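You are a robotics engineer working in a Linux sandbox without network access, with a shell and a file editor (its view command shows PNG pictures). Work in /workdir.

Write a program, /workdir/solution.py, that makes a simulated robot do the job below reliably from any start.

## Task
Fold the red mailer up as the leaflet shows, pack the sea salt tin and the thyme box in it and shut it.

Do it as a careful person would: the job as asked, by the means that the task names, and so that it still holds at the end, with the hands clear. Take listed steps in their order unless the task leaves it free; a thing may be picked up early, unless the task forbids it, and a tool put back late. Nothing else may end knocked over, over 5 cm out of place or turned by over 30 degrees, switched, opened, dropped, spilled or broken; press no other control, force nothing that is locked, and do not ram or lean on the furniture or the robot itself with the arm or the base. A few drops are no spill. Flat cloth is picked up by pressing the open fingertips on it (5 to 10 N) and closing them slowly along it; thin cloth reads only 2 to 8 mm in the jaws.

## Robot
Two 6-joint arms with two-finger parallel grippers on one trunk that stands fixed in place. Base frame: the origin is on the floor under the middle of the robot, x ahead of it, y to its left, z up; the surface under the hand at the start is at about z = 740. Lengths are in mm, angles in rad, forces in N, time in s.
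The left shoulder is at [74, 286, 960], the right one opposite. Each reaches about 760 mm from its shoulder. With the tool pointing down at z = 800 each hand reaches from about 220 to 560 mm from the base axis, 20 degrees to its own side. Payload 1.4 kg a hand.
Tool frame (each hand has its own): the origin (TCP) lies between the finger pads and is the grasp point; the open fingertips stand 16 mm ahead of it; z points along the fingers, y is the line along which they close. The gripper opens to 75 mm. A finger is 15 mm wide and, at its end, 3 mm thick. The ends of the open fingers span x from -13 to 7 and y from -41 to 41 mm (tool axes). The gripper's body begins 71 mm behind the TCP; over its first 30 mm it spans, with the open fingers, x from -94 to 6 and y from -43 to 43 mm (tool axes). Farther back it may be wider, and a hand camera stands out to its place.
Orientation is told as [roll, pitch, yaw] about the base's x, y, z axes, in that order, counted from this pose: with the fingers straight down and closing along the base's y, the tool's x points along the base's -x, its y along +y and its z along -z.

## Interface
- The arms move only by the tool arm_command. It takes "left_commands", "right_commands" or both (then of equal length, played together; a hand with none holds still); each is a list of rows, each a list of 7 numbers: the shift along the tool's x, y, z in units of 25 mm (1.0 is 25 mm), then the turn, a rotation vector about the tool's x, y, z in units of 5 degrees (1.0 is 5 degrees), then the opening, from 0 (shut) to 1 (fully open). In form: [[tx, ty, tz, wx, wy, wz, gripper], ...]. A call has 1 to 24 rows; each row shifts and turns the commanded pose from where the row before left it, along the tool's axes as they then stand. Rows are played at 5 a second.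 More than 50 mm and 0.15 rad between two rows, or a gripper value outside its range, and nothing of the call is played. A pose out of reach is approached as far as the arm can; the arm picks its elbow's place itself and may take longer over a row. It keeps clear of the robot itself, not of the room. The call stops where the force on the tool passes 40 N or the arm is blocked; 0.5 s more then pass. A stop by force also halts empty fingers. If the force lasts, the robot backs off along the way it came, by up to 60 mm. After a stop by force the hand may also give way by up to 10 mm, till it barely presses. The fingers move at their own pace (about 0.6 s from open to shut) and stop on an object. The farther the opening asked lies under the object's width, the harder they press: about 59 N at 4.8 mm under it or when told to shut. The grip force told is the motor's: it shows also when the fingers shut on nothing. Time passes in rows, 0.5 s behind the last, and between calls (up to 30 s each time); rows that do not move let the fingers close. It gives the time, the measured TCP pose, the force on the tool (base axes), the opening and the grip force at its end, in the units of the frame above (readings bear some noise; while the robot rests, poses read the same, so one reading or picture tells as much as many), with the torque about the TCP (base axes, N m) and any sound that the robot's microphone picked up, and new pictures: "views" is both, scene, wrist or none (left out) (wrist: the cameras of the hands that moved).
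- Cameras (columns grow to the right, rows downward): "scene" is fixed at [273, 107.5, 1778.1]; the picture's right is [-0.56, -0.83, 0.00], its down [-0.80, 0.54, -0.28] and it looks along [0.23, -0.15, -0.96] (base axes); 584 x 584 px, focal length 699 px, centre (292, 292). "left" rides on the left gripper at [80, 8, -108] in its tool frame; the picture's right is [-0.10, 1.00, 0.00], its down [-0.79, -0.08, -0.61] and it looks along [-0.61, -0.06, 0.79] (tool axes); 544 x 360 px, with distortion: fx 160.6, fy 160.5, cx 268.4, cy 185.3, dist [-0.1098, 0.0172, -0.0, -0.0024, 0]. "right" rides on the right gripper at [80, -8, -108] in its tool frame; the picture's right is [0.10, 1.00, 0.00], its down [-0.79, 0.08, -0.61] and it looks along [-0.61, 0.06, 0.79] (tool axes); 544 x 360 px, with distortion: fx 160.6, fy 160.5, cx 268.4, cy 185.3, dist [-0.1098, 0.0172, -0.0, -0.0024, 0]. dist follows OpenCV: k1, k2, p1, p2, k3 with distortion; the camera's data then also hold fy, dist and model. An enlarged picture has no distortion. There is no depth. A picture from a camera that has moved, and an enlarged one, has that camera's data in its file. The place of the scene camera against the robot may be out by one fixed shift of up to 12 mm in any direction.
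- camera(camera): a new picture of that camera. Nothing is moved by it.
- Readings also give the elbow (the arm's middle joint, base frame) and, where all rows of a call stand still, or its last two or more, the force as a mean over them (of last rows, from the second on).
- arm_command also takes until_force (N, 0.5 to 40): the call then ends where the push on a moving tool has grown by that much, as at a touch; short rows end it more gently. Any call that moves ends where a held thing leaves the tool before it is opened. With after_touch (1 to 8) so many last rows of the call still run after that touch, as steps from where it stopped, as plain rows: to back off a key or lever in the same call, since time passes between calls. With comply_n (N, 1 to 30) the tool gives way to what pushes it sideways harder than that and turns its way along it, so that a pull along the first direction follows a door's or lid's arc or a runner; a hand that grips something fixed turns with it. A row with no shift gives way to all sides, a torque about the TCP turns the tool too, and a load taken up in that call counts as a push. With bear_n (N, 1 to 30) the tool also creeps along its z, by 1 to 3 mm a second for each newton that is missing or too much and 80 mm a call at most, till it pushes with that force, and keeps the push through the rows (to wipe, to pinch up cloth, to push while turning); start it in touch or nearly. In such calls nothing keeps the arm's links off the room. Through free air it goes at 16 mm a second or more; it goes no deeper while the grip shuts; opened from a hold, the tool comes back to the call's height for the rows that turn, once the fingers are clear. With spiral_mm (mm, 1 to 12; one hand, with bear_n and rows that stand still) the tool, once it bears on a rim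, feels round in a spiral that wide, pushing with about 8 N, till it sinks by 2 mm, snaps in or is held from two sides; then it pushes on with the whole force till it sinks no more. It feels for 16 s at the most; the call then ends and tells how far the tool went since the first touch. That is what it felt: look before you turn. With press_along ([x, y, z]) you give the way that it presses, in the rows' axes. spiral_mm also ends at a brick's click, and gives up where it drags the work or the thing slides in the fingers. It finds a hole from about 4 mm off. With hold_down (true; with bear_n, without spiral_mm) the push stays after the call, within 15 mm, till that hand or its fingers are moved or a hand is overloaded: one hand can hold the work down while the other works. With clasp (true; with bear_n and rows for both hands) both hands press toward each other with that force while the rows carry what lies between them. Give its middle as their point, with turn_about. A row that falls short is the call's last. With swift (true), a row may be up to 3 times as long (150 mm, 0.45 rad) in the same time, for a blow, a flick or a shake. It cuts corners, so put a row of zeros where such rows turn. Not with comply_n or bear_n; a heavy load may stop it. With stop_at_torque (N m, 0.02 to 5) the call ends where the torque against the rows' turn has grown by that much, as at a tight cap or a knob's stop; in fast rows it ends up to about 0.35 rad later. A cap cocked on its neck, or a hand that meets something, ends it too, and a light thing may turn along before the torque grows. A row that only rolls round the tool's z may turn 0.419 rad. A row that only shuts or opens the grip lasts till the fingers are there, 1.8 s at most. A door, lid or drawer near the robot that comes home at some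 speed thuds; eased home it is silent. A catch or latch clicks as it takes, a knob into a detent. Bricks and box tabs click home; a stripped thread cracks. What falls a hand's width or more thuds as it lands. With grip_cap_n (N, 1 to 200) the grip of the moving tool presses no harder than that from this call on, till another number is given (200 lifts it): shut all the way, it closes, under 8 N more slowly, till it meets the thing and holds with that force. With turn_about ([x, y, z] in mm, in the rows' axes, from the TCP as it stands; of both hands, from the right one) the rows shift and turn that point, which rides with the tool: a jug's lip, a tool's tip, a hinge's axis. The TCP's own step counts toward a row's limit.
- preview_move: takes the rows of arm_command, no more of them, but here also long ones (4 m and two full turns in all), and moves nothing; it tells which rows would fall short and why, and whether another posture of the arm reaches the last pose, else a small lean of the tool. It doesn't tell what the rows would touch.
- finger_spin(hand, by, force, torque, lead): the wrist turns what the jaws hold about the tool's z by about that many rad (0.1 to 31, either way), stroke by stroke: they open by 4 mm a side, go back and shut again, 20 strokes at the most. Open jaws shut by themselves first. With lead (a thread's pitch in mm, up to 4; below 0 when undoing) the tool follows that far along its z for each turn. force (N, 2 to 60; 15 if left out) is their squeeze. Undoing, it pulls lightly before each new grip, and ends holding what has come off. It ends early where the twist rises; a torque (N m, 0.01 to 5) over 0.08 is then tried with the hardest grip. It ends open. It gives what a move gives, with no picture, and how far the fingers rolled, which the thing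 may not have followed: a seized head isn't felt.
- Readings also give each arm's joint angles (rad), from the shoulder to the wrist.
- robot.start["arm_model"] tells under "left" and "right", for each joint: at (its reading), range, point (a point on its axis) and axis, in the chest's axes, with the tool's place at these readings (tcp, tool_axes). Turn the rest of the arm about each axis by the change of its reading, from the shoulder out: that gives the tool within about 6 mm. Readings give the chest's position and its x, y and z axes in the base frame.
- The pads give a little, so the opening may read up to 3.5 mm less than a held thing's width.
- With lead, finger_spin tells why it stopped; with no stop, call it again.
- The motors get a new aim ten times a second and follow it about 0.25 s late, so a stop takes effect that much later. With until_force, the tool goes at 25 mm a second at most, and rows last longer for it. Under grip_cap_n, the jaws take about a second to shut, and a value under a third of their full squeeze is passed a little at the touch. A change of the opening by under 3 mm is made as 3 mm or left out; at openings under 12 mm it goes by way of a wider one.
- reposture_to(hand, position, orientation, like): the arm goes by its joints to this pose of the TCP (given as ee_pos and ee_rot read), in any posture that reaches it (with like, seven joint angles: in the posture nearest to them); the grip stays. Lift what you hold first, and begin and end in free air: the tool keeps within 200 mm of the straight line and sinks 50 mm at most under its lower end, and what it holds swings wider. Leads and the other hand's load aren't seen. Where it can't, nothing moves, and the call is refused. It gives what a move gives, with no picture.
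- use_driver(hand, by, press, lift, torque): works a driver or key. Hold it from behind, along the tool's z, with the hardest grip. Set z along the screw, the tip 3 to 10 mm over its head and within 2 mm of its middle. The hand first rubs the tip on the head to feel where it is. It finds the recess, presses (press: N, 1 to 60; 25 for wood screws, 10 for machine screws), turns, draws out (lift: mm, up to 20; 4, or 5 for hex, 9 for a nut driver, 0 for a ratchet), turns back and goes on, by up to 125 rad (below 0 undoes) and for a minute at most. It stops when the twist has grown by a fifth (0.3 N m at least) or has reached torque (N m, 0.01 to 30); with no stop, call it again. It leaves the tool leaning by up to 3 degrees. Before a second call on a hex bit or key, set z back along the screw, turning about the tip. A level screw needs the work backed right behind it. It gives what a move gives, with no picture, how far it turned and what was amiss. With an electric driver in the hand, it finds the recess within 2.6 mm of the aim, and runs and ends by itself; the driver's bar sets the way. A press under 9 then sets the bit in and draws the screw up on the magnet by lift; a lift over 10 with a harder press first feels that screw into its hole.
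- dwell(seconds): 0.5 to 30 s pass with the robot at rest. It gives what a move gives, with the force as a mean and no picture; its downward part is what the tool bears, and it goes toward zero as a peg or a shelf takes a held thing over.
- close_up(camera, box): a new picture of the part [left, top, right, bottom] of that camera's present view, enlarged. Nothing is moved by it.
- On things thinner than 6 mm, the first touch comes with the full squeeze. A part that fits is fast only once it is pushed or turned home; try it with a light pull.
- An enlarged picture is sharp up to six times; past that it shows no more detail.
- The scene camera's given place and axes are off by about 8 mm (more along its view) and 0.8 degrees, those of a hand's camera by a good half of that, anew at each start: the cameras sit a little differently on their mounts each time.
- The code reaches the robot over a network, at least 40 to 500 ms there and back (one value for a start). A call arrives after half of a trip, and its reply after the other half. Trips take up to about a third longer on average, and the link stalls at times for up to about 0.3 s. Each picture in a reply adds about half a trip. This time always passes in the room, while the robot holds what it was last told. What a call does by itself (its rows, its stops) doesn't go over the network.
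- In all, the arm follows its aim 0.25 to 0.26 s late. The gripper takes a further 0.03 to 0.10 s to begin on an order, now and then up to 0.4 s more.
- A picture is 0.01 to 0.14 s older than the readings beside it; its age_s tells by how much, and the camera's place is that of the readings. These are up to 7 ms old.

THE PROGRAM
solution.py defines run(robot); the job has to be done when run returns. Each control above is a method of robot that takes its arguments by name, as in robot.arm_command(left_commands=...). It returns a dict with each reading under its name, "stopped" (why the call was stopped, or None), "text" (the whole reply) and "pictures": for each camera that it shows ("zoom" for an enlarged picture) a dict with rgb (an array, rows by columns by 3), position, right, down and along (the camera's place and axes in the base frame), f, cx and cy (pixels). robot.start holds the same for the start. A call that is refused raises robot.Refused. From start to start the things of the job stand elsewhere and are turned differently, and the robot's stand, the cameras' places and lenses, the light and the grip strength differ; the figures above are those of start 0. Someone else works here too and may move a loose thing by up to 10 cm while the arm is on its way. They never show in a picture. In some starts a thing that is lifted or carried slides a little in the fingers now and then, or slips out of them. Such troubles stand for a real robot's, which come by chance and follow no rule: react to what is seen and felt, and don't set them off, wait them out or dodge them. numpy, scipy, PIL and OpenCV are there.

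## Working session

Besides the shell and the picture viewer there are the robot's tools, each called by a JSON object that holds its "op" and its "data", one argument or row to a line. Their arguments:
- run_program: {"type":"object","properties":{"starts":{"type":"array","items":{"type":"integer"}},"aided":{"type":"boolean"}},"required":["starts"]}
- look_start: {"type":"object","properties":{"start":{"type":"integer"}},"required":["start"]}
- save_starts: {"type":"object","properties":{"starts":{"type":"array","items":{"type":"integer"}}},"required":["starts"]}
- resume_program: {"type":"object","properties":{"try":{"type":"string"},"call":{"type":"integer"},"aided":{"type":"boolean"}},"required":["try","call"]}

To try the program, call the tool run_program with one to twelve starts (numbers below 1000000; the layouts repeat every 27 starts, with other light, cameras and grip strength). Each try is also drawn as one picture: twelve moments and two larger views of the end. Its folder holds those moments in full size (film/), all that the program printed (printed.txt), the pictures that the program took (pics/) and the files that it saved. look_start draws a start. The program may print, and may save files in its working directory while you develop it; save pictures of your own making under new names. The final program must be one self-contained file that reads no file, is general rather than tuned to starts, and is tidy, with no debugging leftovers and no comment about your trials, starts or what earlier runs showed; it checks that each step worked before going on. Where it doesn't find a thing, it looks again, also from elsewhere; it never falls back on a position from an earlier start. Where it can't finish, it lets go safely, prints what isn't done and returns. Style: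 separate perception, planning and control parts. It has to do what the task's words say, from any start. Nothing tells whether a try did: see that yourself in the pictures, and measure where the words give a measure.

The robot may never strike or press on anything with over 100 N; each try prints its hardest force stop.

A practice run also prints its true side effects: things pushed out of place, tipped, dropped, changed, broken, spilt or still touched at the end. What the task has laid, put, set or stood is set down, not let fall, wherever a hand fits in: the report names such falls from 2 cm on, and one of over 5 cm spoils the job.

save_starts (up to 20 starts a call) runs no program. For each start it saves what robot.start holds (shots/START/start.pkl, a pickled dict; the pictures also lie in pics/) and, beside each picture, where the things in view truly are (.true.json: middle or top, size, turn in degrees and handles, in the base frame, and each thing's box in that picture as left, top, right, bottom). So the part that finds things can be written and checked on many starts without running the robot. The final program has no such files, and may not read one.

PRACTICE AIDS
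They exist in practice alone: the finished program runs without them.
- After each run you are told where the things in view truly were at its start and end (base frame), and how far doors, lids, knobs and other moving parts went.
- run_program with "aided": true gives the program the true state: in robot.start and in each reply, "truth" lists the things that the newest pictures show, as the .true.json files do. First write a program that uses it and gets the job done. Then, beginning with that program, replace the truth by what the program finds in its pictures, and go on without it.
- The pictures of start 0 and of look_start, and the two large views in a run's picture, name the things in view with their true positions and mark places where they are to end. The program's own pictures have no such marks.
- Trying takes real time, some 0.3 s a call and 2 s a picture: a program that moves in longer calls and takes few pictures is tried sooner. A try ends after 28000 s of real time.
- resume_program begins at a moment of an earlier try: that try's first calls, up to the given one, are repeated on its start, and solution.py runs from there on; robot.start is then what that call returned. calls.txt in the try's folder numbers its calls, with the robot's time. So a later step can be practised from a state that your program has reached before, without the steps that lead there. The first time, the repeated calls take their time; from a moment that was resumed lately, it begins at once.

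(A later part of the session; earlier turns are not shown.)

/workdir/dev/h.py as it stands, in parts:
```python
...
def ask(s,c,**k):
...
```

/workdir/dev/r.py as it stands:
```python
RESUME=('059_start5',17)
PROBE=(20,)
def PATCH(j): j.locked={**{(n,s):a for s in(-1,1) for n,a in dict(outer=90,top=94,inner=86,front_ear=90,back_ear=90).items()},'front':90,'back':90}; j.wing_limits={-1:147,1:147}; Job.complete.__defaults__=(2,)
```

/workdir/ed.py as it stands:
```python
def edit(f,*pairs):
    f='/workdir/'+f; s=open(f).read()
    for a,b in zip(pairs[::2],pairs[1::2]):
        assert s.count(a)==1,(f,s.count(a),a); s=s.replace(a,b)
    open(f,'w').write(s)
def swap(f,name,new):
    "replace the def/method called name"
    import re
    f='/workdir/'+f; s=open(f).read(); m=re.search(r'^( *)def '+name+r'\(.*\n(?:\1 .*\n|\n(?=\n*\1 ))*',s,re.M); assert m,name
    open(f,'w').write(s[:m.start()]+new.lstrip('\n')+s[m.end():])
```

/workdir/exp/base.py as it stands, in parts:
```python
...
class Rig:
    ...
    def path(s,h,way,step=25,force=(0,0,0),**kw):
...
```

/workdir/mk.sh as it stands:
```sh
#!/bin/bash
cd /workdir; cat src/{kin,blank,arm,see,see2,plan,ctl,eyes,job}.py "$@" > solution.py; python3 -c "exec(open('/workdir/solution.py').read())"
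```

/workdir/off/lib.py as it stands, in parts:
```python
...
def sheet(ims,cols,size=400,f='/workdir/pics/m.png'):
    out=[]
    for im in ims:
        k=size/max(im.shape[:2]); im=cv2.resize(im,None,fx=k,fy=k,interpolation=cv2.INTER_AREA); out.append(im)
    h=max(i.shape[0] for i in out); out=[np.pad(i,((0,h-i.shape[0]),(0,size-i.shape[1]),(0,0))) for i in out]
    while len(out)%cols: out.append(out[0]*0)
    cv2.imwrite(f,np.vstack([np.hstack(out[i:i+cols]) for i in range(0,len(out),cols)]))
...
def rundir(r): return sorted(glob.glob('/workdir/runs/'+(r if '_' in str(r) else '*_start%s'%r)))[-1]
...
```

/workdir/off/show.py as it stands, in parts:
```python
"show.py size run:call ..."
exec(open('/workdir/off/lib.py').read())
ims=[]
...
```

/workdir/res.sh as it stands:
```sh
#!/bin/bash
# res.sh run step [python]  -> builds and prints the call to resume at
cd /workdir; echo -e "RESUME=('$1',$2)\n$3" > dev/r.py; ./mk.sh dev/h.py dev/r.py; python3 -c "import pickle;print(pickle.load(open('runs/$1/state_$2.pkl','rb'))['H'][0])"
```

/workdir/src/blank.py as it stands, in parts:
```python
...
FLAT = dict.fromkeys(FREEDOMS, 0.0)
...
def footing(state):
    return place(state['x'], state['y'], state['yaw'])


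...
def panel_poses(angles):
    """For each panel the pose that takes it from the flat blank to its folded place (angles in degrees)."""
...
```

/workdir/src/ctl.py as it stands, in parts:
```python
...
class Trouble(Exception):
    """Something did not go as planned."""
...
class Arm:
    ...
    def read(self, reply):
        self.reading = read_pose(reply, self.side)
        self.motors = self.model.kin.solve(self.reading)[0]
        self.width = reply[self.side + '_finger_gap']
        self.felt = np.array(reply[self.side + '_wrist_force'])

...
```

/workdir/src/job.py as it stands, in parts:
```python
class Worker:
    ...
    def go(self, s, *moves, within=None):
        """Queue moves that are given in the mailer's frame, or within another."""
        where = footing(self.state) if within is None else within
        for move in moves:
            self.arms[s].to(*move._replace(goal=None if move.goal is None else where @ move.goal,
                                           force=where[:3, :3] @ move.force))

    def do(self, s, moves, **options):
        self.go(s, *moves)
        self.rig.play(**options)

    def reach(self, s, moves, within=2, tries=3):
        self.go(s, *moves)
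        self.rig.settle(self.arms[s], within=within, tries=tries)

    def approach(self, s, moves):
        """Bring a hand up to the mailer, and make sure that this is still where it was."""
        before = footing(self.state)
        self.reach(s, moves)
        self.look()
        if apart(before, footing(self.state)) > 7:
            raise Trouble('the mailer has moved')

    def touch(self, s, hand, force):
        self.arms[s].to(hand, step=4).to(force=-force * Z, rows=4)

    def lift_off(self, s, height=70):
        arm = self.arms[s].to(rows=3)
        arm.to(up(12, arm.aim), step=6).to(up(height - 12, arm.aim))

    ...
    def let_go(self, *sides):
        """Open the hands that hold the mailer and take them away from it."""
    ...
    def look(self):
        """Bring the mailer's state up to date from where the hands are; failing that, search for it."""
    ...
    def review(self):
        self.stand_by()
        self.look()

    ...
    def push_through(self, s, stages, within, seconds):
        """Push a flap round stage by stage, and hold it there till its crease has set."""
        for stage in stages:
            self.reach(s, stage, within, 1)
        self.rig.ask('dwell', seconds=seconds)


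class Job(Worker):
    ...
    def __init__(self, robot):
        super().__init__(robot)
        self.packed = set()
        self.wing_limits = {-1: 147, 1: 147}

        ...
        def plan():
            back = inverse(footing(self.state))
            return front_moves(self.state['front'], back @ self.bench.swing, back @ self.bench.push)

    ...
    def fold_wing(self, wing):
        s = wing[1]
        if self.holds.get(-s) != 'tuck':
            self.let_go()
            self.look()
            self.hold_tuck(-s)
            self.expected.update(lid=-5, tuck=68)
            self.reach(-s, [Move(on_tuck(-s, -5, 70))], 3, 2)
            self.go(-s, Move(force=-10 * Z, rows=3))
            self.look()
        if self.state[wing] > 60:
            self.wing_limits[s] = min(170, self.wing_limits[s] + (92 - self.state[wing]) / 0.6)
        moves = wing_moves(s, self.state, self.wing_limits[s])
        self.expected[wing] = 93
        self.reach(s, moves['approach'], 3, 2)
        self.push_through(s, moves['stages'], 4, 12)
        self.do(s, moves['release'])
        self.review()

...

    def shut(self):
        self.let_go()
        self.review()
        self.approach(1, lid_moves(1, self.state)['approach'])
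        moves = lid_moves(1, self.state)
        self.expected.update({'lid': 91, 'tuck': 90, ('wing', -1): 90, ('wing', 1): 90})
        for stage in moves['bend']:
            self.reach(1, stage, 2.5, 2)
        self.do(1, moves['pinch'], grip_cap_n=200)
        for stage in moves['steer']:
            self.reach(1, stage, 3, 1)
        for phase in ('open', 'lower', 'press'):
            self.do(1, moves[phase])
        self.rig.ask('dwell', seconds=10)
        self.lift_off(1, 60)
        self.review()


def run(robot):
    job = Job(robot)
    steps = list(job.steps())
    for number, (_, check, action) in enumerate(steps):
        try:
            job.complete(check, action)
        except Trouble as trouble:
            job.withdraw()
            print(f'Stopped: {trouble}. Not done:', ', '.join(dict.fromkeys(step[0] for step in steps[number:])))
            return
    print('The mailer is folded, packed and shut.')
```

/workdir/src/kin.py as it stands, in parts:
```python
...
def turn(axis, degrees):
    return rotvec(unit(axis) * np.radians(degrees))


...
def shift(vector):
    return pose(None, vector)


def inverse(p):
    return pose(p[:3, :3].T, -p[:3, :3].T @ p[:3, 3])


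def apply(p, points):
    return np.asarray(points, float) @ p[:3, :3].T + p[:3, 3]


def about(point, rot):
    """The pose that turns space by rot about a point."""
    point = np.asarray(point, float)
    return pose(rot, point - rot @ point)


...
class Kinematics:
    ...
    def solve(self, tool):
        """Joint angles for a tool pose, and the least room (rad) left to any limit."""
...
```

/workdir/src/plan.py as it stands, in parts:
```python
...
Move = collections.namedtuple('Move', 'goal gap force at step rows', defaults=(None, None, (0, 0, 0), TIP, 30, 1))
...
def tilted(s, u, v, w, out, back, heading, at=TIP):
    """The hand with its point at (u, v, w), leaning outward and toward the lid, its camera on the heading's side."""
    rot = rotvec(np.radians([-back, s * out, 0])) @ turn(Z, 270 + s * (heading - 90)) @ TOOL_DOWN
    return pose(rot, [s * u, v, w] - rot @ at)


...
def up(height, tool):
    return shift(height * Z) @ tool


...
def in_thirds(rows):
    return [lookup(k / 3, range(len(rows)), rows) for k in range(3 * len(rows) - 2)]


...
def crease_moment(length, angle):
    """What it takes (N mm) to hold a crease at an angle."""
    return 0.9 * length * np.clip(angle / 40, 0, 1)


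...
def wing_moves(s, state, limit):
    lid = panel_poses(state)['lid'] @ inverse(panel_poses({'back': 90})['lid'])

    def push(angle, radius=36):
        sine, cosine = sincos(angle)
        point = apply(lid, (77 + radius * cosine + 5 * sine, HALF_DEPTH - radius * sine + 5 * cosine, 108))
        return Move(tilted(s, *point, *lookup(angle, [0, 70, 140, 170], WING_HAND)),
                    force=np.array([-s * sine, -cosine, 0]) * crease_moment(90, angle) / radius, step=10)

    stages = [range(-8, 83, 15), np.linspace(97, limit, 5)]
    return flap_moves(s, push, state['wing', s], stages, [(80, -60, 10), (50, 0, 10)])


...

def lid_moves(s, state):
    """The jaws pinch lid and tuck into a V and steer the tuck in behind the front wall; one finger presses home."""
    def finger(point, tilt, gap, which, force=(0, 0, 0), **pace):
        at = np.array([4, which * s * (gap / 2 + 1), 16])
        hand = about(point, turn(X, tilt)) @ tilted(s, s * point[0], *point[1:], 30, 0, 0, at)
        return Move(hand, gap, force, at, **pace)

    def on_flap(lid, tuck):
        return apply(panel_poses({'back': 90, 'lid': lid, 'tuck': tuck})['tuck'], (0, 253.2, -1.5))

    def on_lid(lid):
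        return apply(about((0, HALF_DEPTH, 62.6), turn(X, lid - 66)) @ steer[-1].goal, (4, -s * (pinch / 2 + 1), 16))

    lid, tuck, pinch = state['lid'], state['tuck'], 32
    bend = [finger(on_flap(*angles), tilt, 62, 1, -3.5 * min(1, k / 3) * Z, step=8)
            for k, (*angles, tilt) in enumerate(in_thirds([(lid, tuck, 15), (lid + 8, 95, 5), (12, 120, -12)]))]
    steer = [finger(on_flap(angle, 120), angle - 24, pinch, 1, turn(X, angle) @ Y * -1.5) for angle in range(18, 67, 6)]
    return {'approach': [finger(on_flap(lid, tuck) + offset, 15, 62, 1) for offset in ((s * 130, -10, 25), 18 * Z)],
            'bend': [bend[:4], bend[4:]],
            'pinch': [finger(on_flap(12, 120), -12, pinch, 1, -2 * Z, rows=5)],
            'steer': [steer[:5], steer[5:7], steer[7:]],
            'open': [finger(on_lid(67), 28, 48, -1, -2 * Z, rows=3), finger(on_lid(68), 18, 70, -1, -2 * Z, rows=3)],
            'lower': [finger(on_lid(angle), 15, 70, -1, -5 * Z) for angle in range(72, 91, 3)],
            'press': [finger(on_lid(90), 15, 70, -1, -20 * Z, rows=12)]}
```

{"op": "resume_program", "data": {
  "try": "059_start5",
  "call": 486,
  "aided": true
}}

```text
start 5: the program ran to its end; ended at 1095 s after 250 calls; force stops 0; side effects: none; picture: runs/060_start5/film.png
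truly, at the start (base frame, mm): red mailer middle [507.0, 4.0, 741.0], turned 83.0 degrees; sea salt tin middle [290.0, 331.0, 749.0], turned 61.0 degrees; red mailer inside top [503.0, 4.0, 743.0], turned 83.0 degrees; thyme box middle [461.0, -302.0, 749.0], turned -6.0 degrees; red mailer right lid wing middle [355.0, 122.0, 741.0], turned to 0.0 degrees (shut 90.0, open 0.0); red mailer tuck flap middle [266.0, 33.0, 741.0], turned to -0.0 degrees (shut 90.0, open 0.0); red mailer lid middle [343.0, 23.0, 741.0], turned to -0.0 degrees (shut 90.0, open 0.0); grooved side middle [290.0, -455.0, 764.0], turned 90.0 degrees; red mailer right back ear middle [438.0, 121.0, 741.0], turned to 0.0 degrees (shut 90.0, open 0.0); grooved side middle [360.0, -455.0, 764.0], turned -90.0 degrees; red mailer back wall middle [424.0, 14.0, 741.0], turned to -0.0 degrees (shut 90.0, open 0.0); red mailer left lid wing middle [332.0, -75.0, 741.0], turned to 0.0 degrees (shut 90.0, open 0.0); red mailer right outer wall middle [521.0, 122.0, 741.0], turned to -0.0 degrees (shut 90.0, open 0.0); red mailer right wall top middle [525.0, 156.0, 741.0], turned to 0.0 degrees (shut 90.0, open 0.0); carved tile middle [450.0, -440.0, 748.0], turned -96.0 degrees; red mailer right inner wall middle [529.0, 189.0, 741.0], turned to 0.0 degrees (shut 90.0, open 0.0)
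truly, at the end (base frame, mm): red mailer middle [508.0, 9.0, 741.0], turned -85.0 degrees; sea salt tin middle [506.0, 48.0, 752.0], turned 6.0 degrees; red mailer inside top [512.0, 9.0, 743.0], turned -85.0 degrees; thyme box middle [508.0, -29.0, 752.0], turned 3.0 degrees; red mailer left wall top middle [501.0, 94.0, 802.0], turned to 93.6 degrees (shut 90.0, open 0.0); red mailer left lid wing middle [501.0, 82.0, 818.0], turned to 99.1 degrees (shut 90.0, open 0.0); red mailer right wall top middle [515.0, -76.0, 802.0], turned to 93.4 degrees (shut 90.0, open 0.0); red mailer right lid wing middle [513.0, -68.0, 818.0], turned to 89.1 degrees (shut 90.0, open 0.0); red mailer left outer wall middle [501.0, 97.0, 772.0], turned to 89.6 degrees (shut 90.0, open 0.0); red mailer right front ear middle [486.0, -78.0, 770.0], turned to 89.5 degrees (shut 90.0, open 0.0); red mailer left front ear middle [472.0, 92.0, 770.0], turned to 89.5 degrees (shut 90.0, open 0.0); red mailer right outer wall middle [515.0, -79.0, 772.0], turned to 89.6 degrees (shut 90.0, open 0.0); red mailer left inner wall middle [502.0, 90.0, 772.0], turned to 85.8 degrees (shut 90.0, open 0.0); red mailer left back ear middle [530.0, 96.0, 770.0], turned to 89.5 degrees (shut 90.0, open 0.0); red mailer right inner wall middle [515.0, -72.0, 772.0], turned to 85.9 degrees (shut 90.0, open 0.0); red mailer right back ear middle [544.0, -73.0, 770.0], turned to 89.5 degrees (shut 90.0, open 0.0)
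truly, parts that move: red mailer right lid wing turns from 90 (shut) to 0 (open) degrees: 0 at the start, -0.1 to 149.7 on the way, 89.1 at the end; red mailer tuck flap turns from 90 (shut) to 0 (open) degrees: -0 at the start, -0.4 to 115.8 on the way, 56.3 at the end; red mailer lid turns from 90 (shut) to 0 (open) degrees: -0 at the start, -35.8 to 87.4 on the way, 50 at the end; red mailer right back ear turns from 90 (shut) to 0 (open) degrees: 0 at the start, -18.6 to 149.2 on the way, 89.5 at the end; red mailer back wall turns from 90 (shut) to 0 (open) degrees: -0 at the start, -0 to 143.1 on the way, 90.4 at the end; red mailer left lid wing turns from 90 (shut) to 0 (open) degrees: 0 at the start, -13.9 to 166.7 on the way, 99.1 at the end; red mailer right outer wall turns from 90 (shut) to 0 (open) degrees: -0 at the start, -0 to 90.3 on the way, 89.6 at the end; red mailer right wall top turns from 90 (shut) to 0 (open) degrees: 0 at the start, -0.2 to 94.9 on the way, 93.4 at the end
18#2 | 20#2 | FAILED 20 it does not hold n=736
```

```bash
cd /workdir && ./lg.py 060_start5 17 19 && grep -n "STEP 20" runs/060_start5/log.txt && awk '/STEP 20/{f=1} f' runs/060_start5/log.txt | cut -c1-170 | head -90
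```

```text
493 L hold_front:7 s89 l78 r79 @420,2,-90 e0,2,0 Lt=94 Rt=94 Li=86 Ri=86
506 L hold_front:16 s87 l94 r87 @422,3,-90 e-1,2,-1 ft=90
512 L hold_tuck:5 s84 l93 r79 @422,3,-90 e-1,2,-1
524 L fold_tuck:10 s92 l71 r83 @421,2,-90 e-1,1,0 ld=-4(-6) tk=71
537 L fold_wing:17 s94 l73 r84 @420,3,-90 e-1,1,0 Lw=85
537 ## 18#2
550 L fold_wing:17 s92 l72 r85 @420,3,-90 e-1,1,0 Lw=99
555 L fold_wing:4 s91 l70 r77 @421,3,-90 e-2,2,0 ld=-12 tk=66
563 L hold_tuck:5 s91 l83 r74 @420,3,-90 e-1,1,0
569 L fold_wing:9 s93 l85 r80 @420,4,-90 e-1,2,0 ld=-7 tk=71
580 L fold_wing:17 s91 l87 r71 @420,4,-89 e-1,2,0 Rw=88(89)
79:[580 963] STEP 20 shut the lid
[580 963] STEP 20 shut the lid
[581 970]    shut:1 l m60,-17,34 g14 F-1,-7,-2
[583 970] P ld-7 tk66 Lw99 Rw89 @1,-2,0 tilt0
[584 973]    shut:1 l m-2,1,-1 g0 F2,-12,-2
[586 973] P ld-7 tk66 Lw99 Rw89 @1,-2,0 tilt0
[587 974]    shut:2 l m-1,-2,1 g0 F1,-12,-2 r m2,-2,0 g0 F0,4,1
[589 974] P ld-7 tk66 Lw99 Rw89 @1,-2,0 tilt0
[592 974] LOOK shut:2 s343/383 l179/259 r167/241 @420,5,-89 t-0 e-0.9,1.5,-0.0 T0 ld=-12 tk=66(66)
[593 980]    shut:3 r m1,-1,0 g62 F7,-11,-5
[595 980] P ld-12 tk66 Lw99 Rw89 @1,-1,0 tilt0
[598 980] LOOK shut:3 s100/113 l162/240 r162/178 @419,5,-89 t-0 e-0.8,1.3,-0.0 T0
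[599 983]    shut:7 r m0,0,-1 g62 F5,-11,-2
[601 983] P ld-3 tk95 Lw99 Rw89 @1,-1,0 tilt0
[602 986]    shut:7 r m1,-6,-3 g62 F5,-14,0
[604 986] P ld9 tk116 Lw99 Rw89 @1,-1,0 tilt0
[605 987]    shut:7 r m0,-2,0 g62 F5,-14,0
[607 987] P ld5 tk116 Lw99 Rw89 @1,-1,0 tilt0
[608 989]    shut:8 r m2,6,4 g33 F-5,14,4
[610 989] P ld16 tk113 Lw99 Rw89 @3,6,0 tilt0
[611 991]    shut:10 r m5,-20,0 g31 F-3,4,2
[613 991] P ld50 tk104 Lw99 Rw89 @1,-2,-2 tilt0
[614 992]    shut:10 r m-4,2,5 g30 F3,-6,3
[616 992] P ld50 tk102 Lw99 Rw89 @-3,14,-2 tilt0
[617 994]    shut:10 r m2,-6,-4 g30 F-5,6,-1
[619 994] P ld68 tk79 Lw99 Rw89 @1,15,-2 tilt0
[620 995]    shut:10 r m2,-3,-3 g30 F2,-1,-2
[622 995] P ld67 tk79 Lw99 Rw89 @1,17,-2 tilt0
[623 996]    shut:10 r m4,-7,-7 g30 F0,1,4
[625 996] P ld80 tk70 Lw99 Rw89 @2,20,-2 tilt0
[626 997]    shut:10 r m2,-1,-2 g30 F6,-3,2
[628 997] P ld78 tk70 Lw99 Rw89 @1,23,-2 tilt0
[629 1000]    shut:12 r m1,4,3 g70 F4,-6,4
[631 1000] P ld76 tk68 Lw99 Rw89 @2,19,-2 tilt0
[632 1002]    shut:12 r m1,1,11 g70 F3,-3,14
[634 1002] P ld86 tk48 Lw99 Rw89 @1,21,-3 tilt0
[635 1005]    shut:12 r m2,-3,5 g71 F4,-3,23
[637 1005] P ld87 tk34 Lw99 Rw89 @1,21,-3 tilt0
[638 1016]    shut:13
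[640 1016] P ld87 tk24 Lw99 Rw89 @1,21,-3 tilt0
[641 1022]    shut:15 l m-2,0,1 g0 F0,7,1 r m-26,-9,-4 g8 F0,-9,0
[643 1022] P ld87 tk24 Lw99 Rw89 @7,23,0 tilt0
[644 1023]    shut:15 l m-2,0,1 g0 F-1,7,1 r m3,1,-3 g0 F-1,-11,0
[646 1023] P ld87 tk24 Lw99 Rw89 @7,23,0 tilt0
[649 1023] LOOK shut:15 s198/227 l239/265 r238/266 @444,-1,-90 t0 e-1.0,1.7,-0.7 T0 ld=54(87) tk=44(24) Lw=90(99) Rw=90(89)
[649 1023] ## 20#2
[650 1026]    shut:2 l m0,-1,2 g0 F0,-12,-2 r m1,1,-2 g0 F-2,-10,0
[652 1026] P ld87 tk24 Lw99 Rw89 @1,-2,1 tilt0
[655 1026] LOOK shut:2 s198/228 l235/257 r205/249 @444,-1,-90 t0 e-1.1,1.4,-0.6 T0 Lw=90(99)
[656 1032]    shut:3 r m3,-3,0 g62 F5,-6,-2
[658 1032] P ld54 tk44 Lw99 Rw89 @1,-1,1 tilt0
[659 1033]    shut:3 r m1,0,0 g62 F7,-6,-2
[661 1033] P ld54 tk44 Lw99 Rw89 @1,-1,1 tilt0
[664 1033] LOOK shut:3 s63/72 l230/256 r134/146 @443,-1,-90 t-0 e-1.4,1.2,-0.4 T0 ld=54(54) tk=44(44) Lw=90(99)
[665 1037]    shut:7 r m5,-7,-6 g62 F3,-10,2
[667 1037] P ld79 tk56 Lw99 Rw89 @1,2,0 tilt0
[668 1038]    shut:7 r m4,-5,-3 g62 F4,-10,2
[670 1038] P ld77 tk56 Lw99 Rw89 @1,2,0 tilt0
[671 1039]    shut:7 r m5,-5,-4 g62 F0,-2,-2
[673 1039] P ld77 tk56 Lw99 Rw89 @1,3,0 tilt0
[674 1043]    shut:7 r m7,3,-13 g62 F6,-14,-2
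[676 1043] P ld54 tk56 Lw99 Rw89 @2,23,3 tilt0
[677 1044]    shut:7 r m4,1,-2 g62 F6,-11,-1
[679 1044] P ld54 tk56 Lw99 Rw89 @2,23,3 tilt0
[680 1045]    shut:7 r m1,0,-1 g62 F6,-9,-1
[682 1045] P ld54 tk56 Lw99 Rw89 @2,23,3 tilt0
[683 1047]    shut:8 r m1,-1,-2 g32 F-7,16,1
[685 1047] P ld54 tk56 Lw99 Rw89 @2,23,3 tilt0
[686 1049]    shut:10 r m10,-23,-11 g32 F-4,6,-1
[688 1049] P ld67 tk56 Lw99 Rw89 @1,29,4 tilt0
[689 1050]    shut:10 r m0,0,-2 g32 F1,-1,-3
[691 1050] P ld60 tk56 Lw99 Rw89 @-0,35,4 tilt0
[692 1051]    shut:10 r m7,-14,-14 g32 F-4,5,-3
[694 1051] P ld68 tk56 Lw99 Rw89 @-2,43,3 tilt0
[695 1052]    shut:10 r m1,0,-1 g32 F0,-1,-4
[697 1052] P ld64 tk57 Lw99 Rw89 @-3,46,3 tilt0
[698 1054]    shut:10 r m7,-13,-13 g32 F0,0,3
[700 1054] P ld69 tk58 Lw99 Rw89 @-4,51,3 tilt0
[701 1055]    shut:10 r m3,-1,-2 g32 F5,-3,3
[703 1055] P ld66 tk58 Lw99 Rw89 @-5,54,3 tilt0
[704 1058]    shut:12 r m6,-7,-8 g70 F4,-7,1
[706 1058] P ld66 tk59 Lw99 Rw89 @-6,59,4 tilt0
[707 1060]    shut:12 r m17,-22,-22 g70 F1,1,3
[709 1060] P ld54 tk56 Lw99 Rw89 @-6,59,4 tilt0
[710 1063]    shut:12 r m39,-50,-49 g69 F-1,2,11
[712 1063] P ld54 tk56 Lw99 Rw89 @-6,59,4 tilt0
[713 1074]    shut:13
[715 1074] P ld54 tk56 Lw99 Rw89 @-6,59,4 tilt0
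[716 1080]    shut:15 l m2,-2,2 g0 F1,-9,-1 r m-25,-9,-3 g8 F0,-11,-2
[718 1080] P ld54 tk56 Lw99 Rw89 @-6,60,4 tilt0
[719 1081]    shut:15 l m2,-2,2 g0 F1,-9,-2 r m4,1,-1 g0 F0,-10,0
```

```bash
cd /workdir && ls runs/060_start5/pics | grep png | wc -l; grep -n "" runs/060_start5/calls.txt | sed -n '1,3p;100,104p' | cut -c1-200; cat mont.py; cat off/lib.py | head -60
```

```text
141
1:1 2.8 s arm_command
2:2 2.9 s camera
3:3 3.1 s camera
100:100 141.8 s close_up
101:101 146.8 s arm_command
102:102 151.0 s arm_command
103:103 151.1 s close_up
104:104 151.3 s close_up
import sys, cv2, numpy as np
def mont(files, out, cols=3, scale=1.0, label=True):
    ims=[]
    for f in files:
        im=cv2.imread(f) if isinstance(f,str) else f
        if scale!=1: im=cv2.resize(im,None,fx=scale,fy=scale,interpolation=cv2.INTER_AREA if scale<1 else cv2.INTER_CUBIC)
        if label and isinstance(f,str): cv2.putText(im,f[-34:],(3,14),0,0.45,(0,255,255),1)
        ims.append(im)
    h=max(i.shape[0] for i in ims); w=max(i.shape[1] for i in ims)
    rows=(len(ims)+cols-1)//cols
    M=np.zeros((rows*h,cols*w,3),np.uint8)
    for k,i in enumerate(ims):
        M[k//cols*h:k//cols*h+i.shape[0],k%cols*w:k%cols*w+i.shape[1]]=i
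    cv2.imwrite(out,M)
if __name__=='__main__':
    mont(sys.argv[4:],sys.argv[1],int(sys.argv[2]),float(sys.argv[3]))
import pickle,sys,time,os
os.environ['OMP_NUM_THREADS']=os.environ['OPENBLAS_NUM_THREADS']='1'
for _f in 'kin blank arm see see2 plan ctl'.split():
    if os.path.exists(f'/workdir/src/{_f}.py'): exec(compile(open(f'/workdir/src/{_f}.py').read(),_f,'exec'))
np.set_printoptions(precision=2,suppress=True,linewidth=200)
def overlay(v,state,text=''):
    im=v.lens['rgb'][...,::-1].copy(); im[v.clear<.5]=im[v.clear<.5]*.6+[70,30,0]
    if state:
        poses=frame(state)@np.array(list(panel_poses(state).values())); k,P,o=red_borders(v,poses)
        if len(P):
            for p,d in zip(v.pixels(P),border_offsets(v,P,o,2)[0]): cv2.circle(im,tuple((p*8).round().astype(int).tolist()),10,(0,255,0) if abs(d)<1.5 else (255,0,255),-1,cv2.LINE_AA,3)
    cv2.putText(im,text,(3,20),0,.7,(0,255,255),2); return im
def sheet(ims,cols,size=400,f='/workdir/pics/m.png'):
    out=[]
    for im in ims:
        k=size/max(im.shape[:2]); im=cv2.resize(im,None,fx=k,fy=k,interpolation=cv2.INTER_AREA); out.append(im)
    h=max(i.shape[0] for i in out); out=[np.pad(i,((0,h-i.shape[0]),(0,size-i.shape[1]),(0,0))) for i in out]
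    while len(out)%cols: out.append(out[0]*0)
    cv2.imwrite(f,np.vstack([np.hstack(out[i:i+cols]) for i in range(0,len(out),cols)]))
def undump(w):
    v=View(w['name'],{**w['lens'],'rgb':cv2.imdecode(w['jpg'],1)},lambda p=w['pose']:(p,None),[]); v.clear=cv2.imdecode(w['clear'],0).astype('f')
    v.vote=cv2.resize(np.where(v.red>RED,1,-v.clear).astype('f'),None,fx=1/3,fy=1/3,interpolation=cv2.INTER_AREA); return v
def load58(n):
    d=pickle.load(open(f'/workdir/runs/058_start{n}/data.pkl','rb')); d['V']=[undump(w) for w in d['V']]; d['W']=[undump(w) for w in d['W']]; return d
import glob
def rundir(r): return sorted(glob.glob('/workdir/runs/'+(r if '_' in str(r) else '*_start%s'%r)))[-1]
def looks(r):
    d=rundir(r); L=pickle.load(open(d+'/looks.pkl','rb'))
    for l in L: l['dir']=d
    return L
def views_of(l):
    calls=[int(x.split()[0]) for x in open(l['dir']+'/calls.txt') if 'close_up' in x or 'camera' in x]; files=sorted(glob.glob(l['dir']+'/pics/*.png'),key=lambda f:int(f.split('/')[-1].split('_')[0])); F=dict(zip(calls[::-1],files[::-1]))
    return [undump({**w,'jpg':cv2.imencode('.bmp',cv2.imread(F[w['lens']['call']])[...,::-1])[1]}) for w in l['views']]
def wire(v,st,im,col=(255,255,0)):
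    for p in footprint({**FLAT,**st}): cv2.polylines(im,[(v.pixels(p)*8).round().clip(-3e4,3e4).astype('i4')],True,col,1,cv2.LINE_AA,3)
    return im
```

```bash
cd /workdir
cat > off/pc.py <<'E'
"pc.py run size cols call..."
import sys; exec(open('/workdir/off/lib.py').read())
d=rundir(sys.argv[1]); calls=[int(x.split()[0]) for x in open(d+'/calls.txt') if 'close_up' in x or 'camera' in x]; files=sorted(glob.glob(d+'/pics/*.png'),key=lambda f:int(f.split('/')[-1].split('_')[0])); F=dict(zip(calls[::-1],files[::-1]))
ims=[]
for c in sys.argv[4:]:
    im=cv2.imread(F[int(c)]); cv2.putText(im,c,(3,30),0,1,(0,255,255),2); ims.append(im)
sheet(ims,int(sys.argv[3]),int(sys.argv[2]))
E
python3 off/pc.py 060_start5 420 3 607 610 613 616 619 631
```

```text
(no output)
```

View /workdir/pics/m.png

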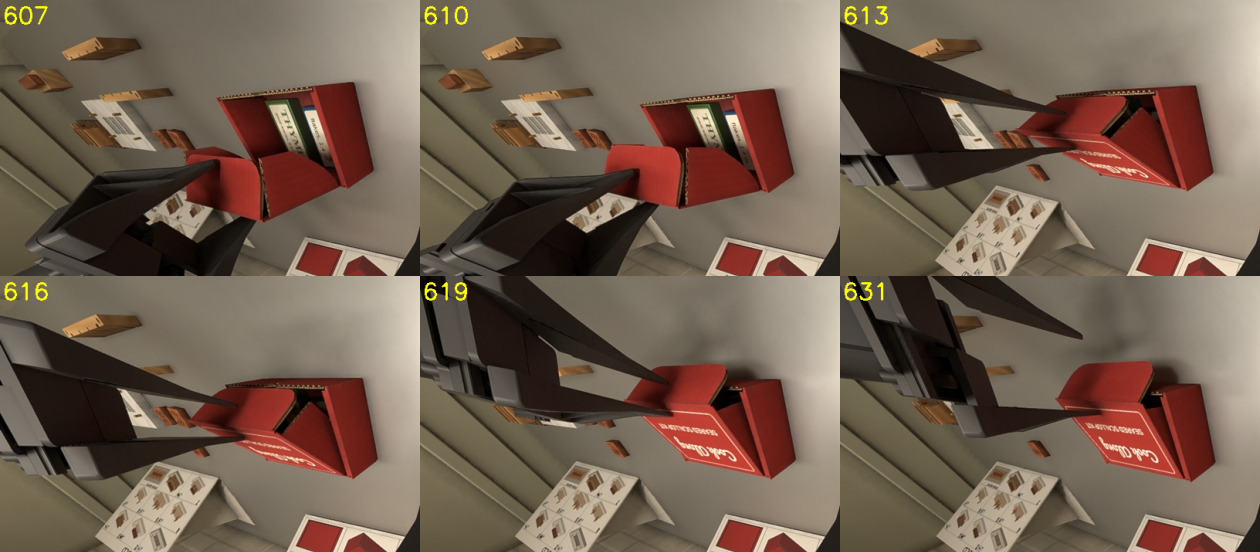

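```bash
cd /workdir && ./lg.py 060_start5 525 580 full | grep -v "^[0-9]* L" | cut -c1-120; cat off/dry2.py; sed -n 1,200p off/chk.py | grep -n "^def " 
```

```text
525 fold_wing:14 l m1,-2,2 g0 F-2,10,-1
526 fold_wing:14 l m1,-1,3 g0 F1,-15,1
527 fold_wing:14 l m1,-1,1 g0 F1,-16,0
528 fold_wing:15 l m3,-10,0 g0 F-3,8,-3
529 fold_wing:15 l m3,1,2 g0 F-1,-5,2
530 fold_wing:15 l m2,2,6 g0 F-2,0,5
531 fold_wing:15 l m1,1,1 g0 F-1,-1,4
532 fold_wing:15
533 fold_wing:16 l m-3,2,2 g0 F1,0,-4
534 fold_wing:17 l m3,0,3 g0 F2,-12,-2
537 ## 18#2
538 fold_wing:14 l m2,-2,6 g0 F-1,13,0
539 fold_wing:14 l m2,2,5 g0 F1,-11,2
540 fold_wing:14 l m-1,-1,-3 g0 F3,-15,0
541 fold_wing:15 l m6,-9,2 g0 F-1,8,-4
542 fold_wing:15 l m5,-1,3 g0 F0,-9,2
543 fold_wing:15 l m4,1,7 g0 F-4,-7,4
544 fold_wing:15 l m1,5,5 g0 F0,0,4
545 fold_wing:15
546 fold_wing:16 l m0,3,2 g0 F0,0,-4
547 fold_wing:17 l m2,0,2 g0 F0,-12,-1
551 fold_wing:3 r m-57,-15,34 g14 F0,-7,-2
552 fold_wing:3 r m3,2,-2 g0 F-2,-10,-1
556 hold_tuck:5 l m-40,-3,8 g41 F-2,-3,3
557 hold_tuck:5 l m2,-5,-2 g41 F-3,-6,1
558 hold_tuck:5 l m0,1,2 g41 F-2,-8,2
559 hold_tuck:5 l m-1,2,2 g41 F0,-7,1
560 hold_tuck:5 l m0,1,1 g41 F-1,-6,1
564 hold_tuck:6 l m-1,2,-1 g2 F-4,-5,2
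565 fold_wing:7 l m-2,1,-1 g2 F-1,1,4
566 fold_wing:9 l m-2,2,2 g2 F1,1,11
570 fold_wing:14 r m2,-4,2 g0 F2,5,-2
571 fold_wing:14 r m2,1,2 g0 F1,-14,0
572 fold_wing:15 r m-1,-6,-1 g0 F3,9,-2
573 fold_wing:15 r m-1,0,1 g0 F2,0,-4
574 fold_wing:15 r m2,-1,2 g0 F2,0,5
575 fold_wing:15
576 fold_wing:16 r m2,3,2 g0 F-2,0,-4
577 fold_wing:17 r m1,-1,1 g0 F0,-12,-1
"dry run with ideal robot and perception. usage: dry2.py layouts edge,leaflet,cy laststep"
import os; os.environ['OMP_NUM_THREADS']=os.environ['OPENBLAS_NUM_THREADS']='1'
import sys,pickle; C={}; exec(open('/workdir/off/chk.py').read(),C); sys.path.insert(0,'/workdir/off'); from things import find
for _f in 'kin blank arm see see2 plan ctl eyes job'.split(): exec(compile(open(f'/workdir/src/{_f}.py').read(),_f,'exec'))
class Fake:
    class Refused(Exception): pass
    start=pickle.load(open('/workdir/shots/9/start.pkl','rb'))
    def dwell(s,**k): return dict(text='')
LIM=dict(room=1,lean=-1,tab=10,guard=-3,body=6,fing=2,arms=40); worst={}
def low(k,v,tag=''):
    if v<worst.get(k,(LIM[k],))[0]:
        f=sys._getframe()
        while f.f_code.co_filename!='job' or f.f_code.co_name in('go','do','reach','approach','push_through'): f=f.f_back
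        worst[k]=(v,'%s@%s%d'%(tag,f.f_code.co_name[:5],f.f_lineno))
short=lambda n:str(n) if not isinstance(n,tuple) else n[0]+'LR'[n[1]>0]
ot=Arm.to; og=ArmModel.off_the_stand
def to(s,goal=None,gap=None,force=(0,0,0),at=TIP,step=30,rows=1):
    a0=s.aim; n=len(s.rows); ot(s,goal,gap,force,at,step,rows); h=s.side[0]
    for c,g in s.rows[n:]:
        q,r=s.model.kin.solve(c); rg=s.model.kin.range; low('room',r*100,h+str(np.minimum(q-rg[:,0],rg[:,1]-q).argmin()+1))
    q=s.model.joints(s.aim)[0]; low('lean',-57*np.linalg.norm(rotlog(s.aim[:3,:3].T@s.model.kin.forward(s.model.nearest(s.aim,s.at))[:3,:3])),h) if step!=30 or np.any(force) else 0; low('guard',s.model.kin.forward(q)[0,3]-og(s.model,q)[0,3],h)
    free=step==30 and rows==1 and not np.any(force) and not J.holds.get(1 if h=='r' else -1) in('front','tuck')
    for sh in ((.2,.4,.6,.8,1) if free else (1,)):
        st={**J.state,**J.expected} if J.late else J.state
        c=C['check'](s.side,blend(a0,s.aim,sh),s.gap,footing(st),st,['floor']); low('tab',c['tab'],h)
        for k in('body','fing') if free else (): low(k,c[k][0],h+':'+short(c[k][1]))
    if np.any(force): J.late=True
    s.width=52 if J.holds.get(1 if h=='r' else -1) in ITEMS else s.gap
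    return s
Arm.to=to; Arm.pose=property(lambda s:s.aim if hasattr(s,'aim') else s.reading)
def play(s,**k):
    A=[a.rows or [(a.command,a.gap)] for a in s.arms.values()]; n=max(map(len,A))
    for i in range(n-1,-1,-3): low('arms',C['arms_dist'](*A[0][min(i,len(A[0])-1)],*A[1][min(i,len(A[1])-1)]))
    for a,r in zip(s.arms.values(),A): a.command=r[-1][0]; a.rows=[]
Rig.play=play; Eyes.view=lambda *a:None; fit_item=lambda v,i,w,s:(w,1)
def look(s,*a): s.rig.play(); s.state={**s.state,**s.expected}; s.expected={}; s.late=False
def survey(s):
    t=find(N,'red mailer'); s.state.update(x=t['centre'][0],y=t['centre'][1],yaw=t['yaw']); s.true={}
    for it in ITEMS: t=find(N,it.name); s.places[it]=s.true[it]=place(*t['centre'][:2],t['yaw']+90)
    s.bench=Bench(EDGE,(MAP[...,0]>LEAF)|(MAP[...,1]<CY-385)|(MAP[...,1]>CY+385))
    for k,a in s.arms.items(): a.aim=a.command=place(385,0,-90)@tilted(k,*SURVEYS[0])
def sight(s,it,g): s.rig.play(); s.true[it]=g; return g
def search(s,it,v=()): s.places[it]=s.true[it]
osl=Worker.slide
def slide(s,paths,f):
    osl(s,paths,f)
    if len(paths)==1:
        (k,p),=paths.items(); it=ITEMS[k>0]; s.true[it]=shift(apply(p[-1],TIP)-apply(p[0],TIP))@s.true[it]; print(N,'pull',k)
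Worker.look,Worker.survey,Worker.sight,Worker.search,Worker.slide=look,survey,sight,search,slide
for N in eval(sys.argv[1]):
  for EDGE,LEAF,CY in eval(sys.argv[2]):
    J=Job(Fake()); J.late=False
    for i,(name,check,act) in enumerate(list(J.steps())[:int(sys.argv[3])]):
        for k in range(3):
            if check(): break
            act(); J.rig.play() if 0 else 0
            if 'aside' in name: it=act.args[0]; worst['to']=(J.places[it][0,3],',%d'%J.places[it][1,3])
        else: print(N,name,'NOT DONE')
        if worst: print(N,EDGE,CY,i,getattr(act,'func',act).__name__,' '.join('%s=%.0f%s'%(k,*v) for k,v in worst.items())); worst.clear()
6:def box(lo,hi,d=12):
10:def finger():
19:def hand_parts(T,gap):
22:def arm_spheres(h,T):
27:def poly_dist(P,poly):
33:def card_dist(P,M,ang,skip=()):
40:def tool(tip,z,x,at=(0,0,16)):
43:def MM(x=360,y=0,yaw=-90): return pose(turn(Z,yaw),[x,y,740])
44:def check(h,T,gap,M,ang,skip=()):
51:def fmt(c): return 'room %.2f tab %.0f ftab %.0f plate %.0f body %.0f %s fing %.0f %s q %s'%(c['room'],c['tab'],c['ftab'],c['plate'],*c['body'],*c['fing'],c['q'])
52:def arms_dist(TL,gl,TR,gr):
58:def draw(M,ang,hands,eye=(-500,-250,450),size=420,span=520):
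78:def sheet(ims,f,cols=3):
82:def sincos(d): return np.sin(np.radians(d)),np.cos(np.radians(d))
83:def lean(tip,az,el,roll=0,at=(0,0,16)):
87:def plate_dist(h,T,gap=0,S=None):
```

```bash
cd /workdir && cat > /tmp/e.py <<'E'
import sys; sys.path.insert(0,'/workdir')
from ed import *
swap('src/plan.py','lid_moves','''def lid_moves(state):
    """One finger bends the tuck and steers it in behind the front wall; the other then presses the lid home."""
    def finger(point, tilt, gap, which, force=(0, 0, 0), **pace):
        at = np.array([4, which * (gap / 2 + 1), 16])
        return Move(about(point, turn(X, tilt)) @ tilted(1, *point, 30, 0, 0, at), gap, force, at, **pace)

    def spot(panel, v, lid, tuck=0):
        return apply(panel_poses({'back': 90, 'lid': lid, 'tuck': tuck})[panel], (0, v, -1))

    def steer(lid, tuck, tilt, gap=62):
        point = spot('tuck', 251, lid, tuck)
        levers = np.cross(X, point - [spot('lid', 113.6, lid), spot('lid', 215.2, lid)])
        moments = crease_moment(154, lid - state['lid']), crease_moment(144, tuck - state['tuck'])
        return finger(point, tilt, gap, 1, np.linalg.solve([X, *levers], [0, *moments]), step=8)

    def press(lid, tilt, gap, force, **pace):
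        return finger(spot('lid', 172, lid), tilt, gap, -1, -force * Z, **pace)

    lid, tuck, leaning = state['lid'], state['tuck'], max(8, state['lid'] + 8)
    start = spot('tuck', 251, lid, tuck)
    away = turn(X, lid + tuck) @ Y
    return {'approach': [finger(start + offset, 15, 62, 1) for offset in (25 * away + (130, 0, 15), 15 * away)],
            'bend': [steer(*row) for row in in_thirds([(lid, tuck, 15), (lid + 6, 95, 10), (leaning, 118, 5)])],
            'steer': [[steer(angle, 118, angle / 2 - 5) for angle in angles]
                      for angles in (np.linspace(leaning, 46, 7), (50, 54), (58, 62, 66))],
            'change': [steer(66, 114, 22, 42)._replace(rows=4), press(67, 18, 55, 3, rows=3),
                       press(69, 15, 70, 3, rows=3)],
            'lower': [press(angle, 15, 70, 5) for angle in range(72, 91, 3)],
            'press': [press(90, 15, 70, 20, rows=12)]}
''')
edit('src/plan.py','''def lid_moves(state):''','''WALL_HOLDER = tilted(-1, 85, -15, 65, 35, -10, -90)


def lid_moves(state):''',
'''    stages = [range(-8, 83, 15), np.linspace(97, limit, 5)]''','''    stages = [range(-8, 83, 15), np.linspace(97, limit, 5), [limit]]''')
edit('src/job.py','''{-1: 147, 1: 147}''','''{-1: 154, 1: 154}''',
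'''        self.expected[wing] = 93
        self.reach(s, moves['approach'], 3, 2)
        self.push_through(s, moves['stages'], 4, 12)''','''        self.expected[wing] = 93
        self.reach(s, moves['approach'], 3, 2)
        self.push_through(s, moves['stages'], 2.5, 12)''')
s=open('src/job.py').read()
a=s.index('    def shut(self):'); b=s.index('\n\ndef run(robot)')
s=s[:a]+'''    def shut(self):
        self.let_go()
        self.review()
        self.go(-1, Move(shift(-70 * X) @ up(30, WALL_HOLDER), 0))
        self.approach(-1, [Move(up(8, WALL_HOLDER), step=15)])
        self.reach(-1, [Move(up(6, WALL_HOLDER))], 1.5)
        self.touch(-1, footing(self.state) @ WALL_HOLDER, 20)
        moves = lid_moves(self.state)
        self.reach(1, moves['approach'])
        self.expected.update(lid=69, tuck=102)
        for stage in [moves['bend']] + moves['steer']:
            self.reach(1, stage, 2.5, 2)
        self.do(1, moves['change'], grip_cap_n=200)
        self.look()
        if self.state['tuck'] < 88:
            self.expected.update(lid=35, tuck=68)
            raise Trouble('the tuck is not inside')
        self.expected.update({'lid': 91, 'tuck': 90, ('wing', -1): 90, ('wing', 1): 90})
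        self.do(1, moves['lower'])
        self.do(1, moves['press'])
        self.rig.ask('dwell', seconds=10)
        self.lift_off(1, 60)
        self.lift_off(-1, 60)
        self.review()
'''+s[b:]
open('src/job.py','w').write(s)
E
python3 /tmp/e.py && cat > /tmp/t.py <<'E'
C={}; exec(open('/workdir/off/chk.py').read(),C); exec(open('/workdir/off/lib.py').read())
st={**FLAT,'x':420,'y':0,'yaw':-90,'front':90,'back':90,'lid':-10,'tuck':66}
for s in(-1,1): st.update({('outer',s):90,('top',s):94,('inner',s):86,('front_ear',s):90,('back_ear',s):90,('wing',s):92})
M=footing(st); print('hold',C['fmt'](C['check']('left',M@WALL_HOLDER,0,M,st,[])))
for l0 in(-10,35):
  st['lid']=l0; mv=lid_moves(st)
  for n,m,a in [('app0',mv['approach'][0],(l0,66)),('app1',mv['approach'][1],(l0,66)),('b3',mv['bend'][3],(l0+6,95)),('b',mv['bend'][-1],(max(8,l0+8),118)),('s0',mv['steer'][0][-1],(46,118)),('s2',mv['steer'][2][-1],(66,118)),('c0',mv['change'][0],(66,114)),('c1',mv['change'][1],(67,103)),('c2',mv['change'][2],(69,102)),('p',mv['press'][0],(90,90))][:10 if l0<0 else 4]:
    A={**st,'lid':a[0],'tuck':a[1]}; other=apply(m.goal,m.at*(1,-1,1))
    print(n,np.round(m.force,1),apply(m.goal,m.at).round(),'other',other.round(),'in lid',apply(inverse(panel_poses(A)['lid']),other).round(),C['fmt'](C['check']('right',M@m.goal,m.gap,M,A,[])),'arms %.0f'%C['arms_dist'](M@WALL_HOLDER,0,M@m.goal,m.gap))
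E
python3 /tmp/t.py
```

```text
hold room 1.01 tab 110 ftab 63 plate 121 body 30 lid fing -1 ('top', -1) q [0.29 0.53 1.97 0.26 1.05 0.4 ]
app0 [0 0 0] [130.  56. 220.] other [130. 118. 237.] in lid [130. 297. -32.] room 0.55 tab 178 ftab 219 plate 317 body 140 tuck fing 66 tuck q [ 0.29  0.46  1.29  0.99  1.14 -1.26] arms 232
app1 [0 0 0] [  0.  50. 197.] other [  0. 112. 214.] in lid [  0. 273. -31.] room 0.64 tab 178 ftab 196 plate 300 body 72 tuck fing 14 tuck q [ 0.57  0.65  1.1   0.89  1.26 -1.  ] arms 101
b3 [ 0.   0.5 -2.5] [  0.  24. 166.] other [  0.  87. 177.] in lid [  0. 230. -25.] room 0.71 tab 178 ftab 165 plate 270 body 73 tuck fing -0 tuck q [ 0.58  0.63  1.25  0.83  1.23 -0.96] arms 94
b [ 0.   1.1 -3.3] [  0.   8. 144.] other [  0.  72. 150.] in lid [  0. 197. -30.] room 0.70 tab 178 ftab 143 plate 255 body 57 tuck fing -0 tuck q [ 0.58  0.66  1.28  0.83  1.18 -0.94] arms 87
s0 [ 0.   2.6 -2.6] [  0. -33.  99.] other [  0.  28. 119.] in lid [  0. 171. -22.] room 1.16 tab 146 ftab 98 plate 177 body 45 lid fing -0 tuck q [ 0.69  0.42  1.87  0.28  1.36 -0.9 ] arms 68
s2 [ 0.   3.4 -1.6] [  0. -40.  68.] other [ 0. 16. 98.] in lid [  0. 161. -16.] room 0.94 tab 112 ftab 66 plate 140 body 41 tuck fing -0 tuck q [ 0.76  0.4   2.11 -0.07  1.49 -0.91] arms 58
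c0 [ 0.   3.3 -1.5] [  0. -43.  68.] other [ 0. -2. 85.] in lid [  0. 172.   4.] room 0.99 tab 110 ftab 67 plate 140 body 41 tuck fing -1 lid q [ 0.75  0.42  2.06  0.04  1.42 -0.88] arms 54
c1 [-0. -0. -3.] [ 0. -0. 88.] other [ -0. -54.  70.] in lid [ -0. 215.  36.] room 1.04 tab 116 ftab 69 plate 144 body 46 tuck fing -0 lid q [ 0.74  0.42  2.01  0.13  1.38 -0.86] arms 56
c2 [-0. -0. -3.] [ 0. -1. 86.] other [ -0. -71.  67.] in lid [ -0. 230.  41.] room 1.06 tab 115 ftab 66 plate 141 body 50 tuck fing -0 lid q [ 0.74  0.43  2.    0.18  1.35 -0.84] arms 56
p [ -0.  -0. -20.] [ 0. -6. 65.] other [ -0. -75.  46.] in lid [ -0. 242.  18.] room 1.01 tab 94 ftab 45 plate 131 body 58 ('outer', 1) fing -0 lid q [ 0.74  0.46  2.04  0.09  1.35 -0.84] arms 49
app0 [0 0 0] [130. -46. 181.] other [130.  16. 198.] in lid [130. 245. -46.] room 0.85 tab 178 ftab 180 plate 211 body 151 lid fing 67 tuck q [ 0.38  0.09  1.93  0.68  1.18 -1.17] arms 220
app1 [0 0 0] [  0. -44. 156.] other [  0.  18. 173.] in lid [  0. 224. -33.] room 1.00 tab 178 ftab 155 plate 198 body 89 tuck fing 15 tuck q [ 0.7   0.34  1.73  0.54  1.33 -0.88] arms 92
b3 [ 0.   2.1 -1.4] [  0. -41. 115.] other [  0.  22. 126.] in lid [  0. 182. -17.] room 1.04 tab 163 ftab 114 plate 190 body 54 lid fing -0 tuck q [ 0.67  0.46  1.72  0.5   1.27 -0.88] arms 76
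b [ 0.   3.  -1.7] [  0. -31. 104.] other [  0.  33. 109.] in lid [  0. 161. -16.] room 0.95 tab 151 ftab 103 plate 204 body 41 tuck fing -0 tuck q [ 0.63  0.57  1.6   0.59  1.2  -0.89] arms 68
```

```bash
cd /workdir && sed -i 's/steer(66, 114, 22, 42)/steer(66, 114, 22, 47)/' src/plan.py && ./res.sh 060_start5 20 "PROBE=(20,)\nJob.complete.__defaults__=(2,)"
```

```text
580
```

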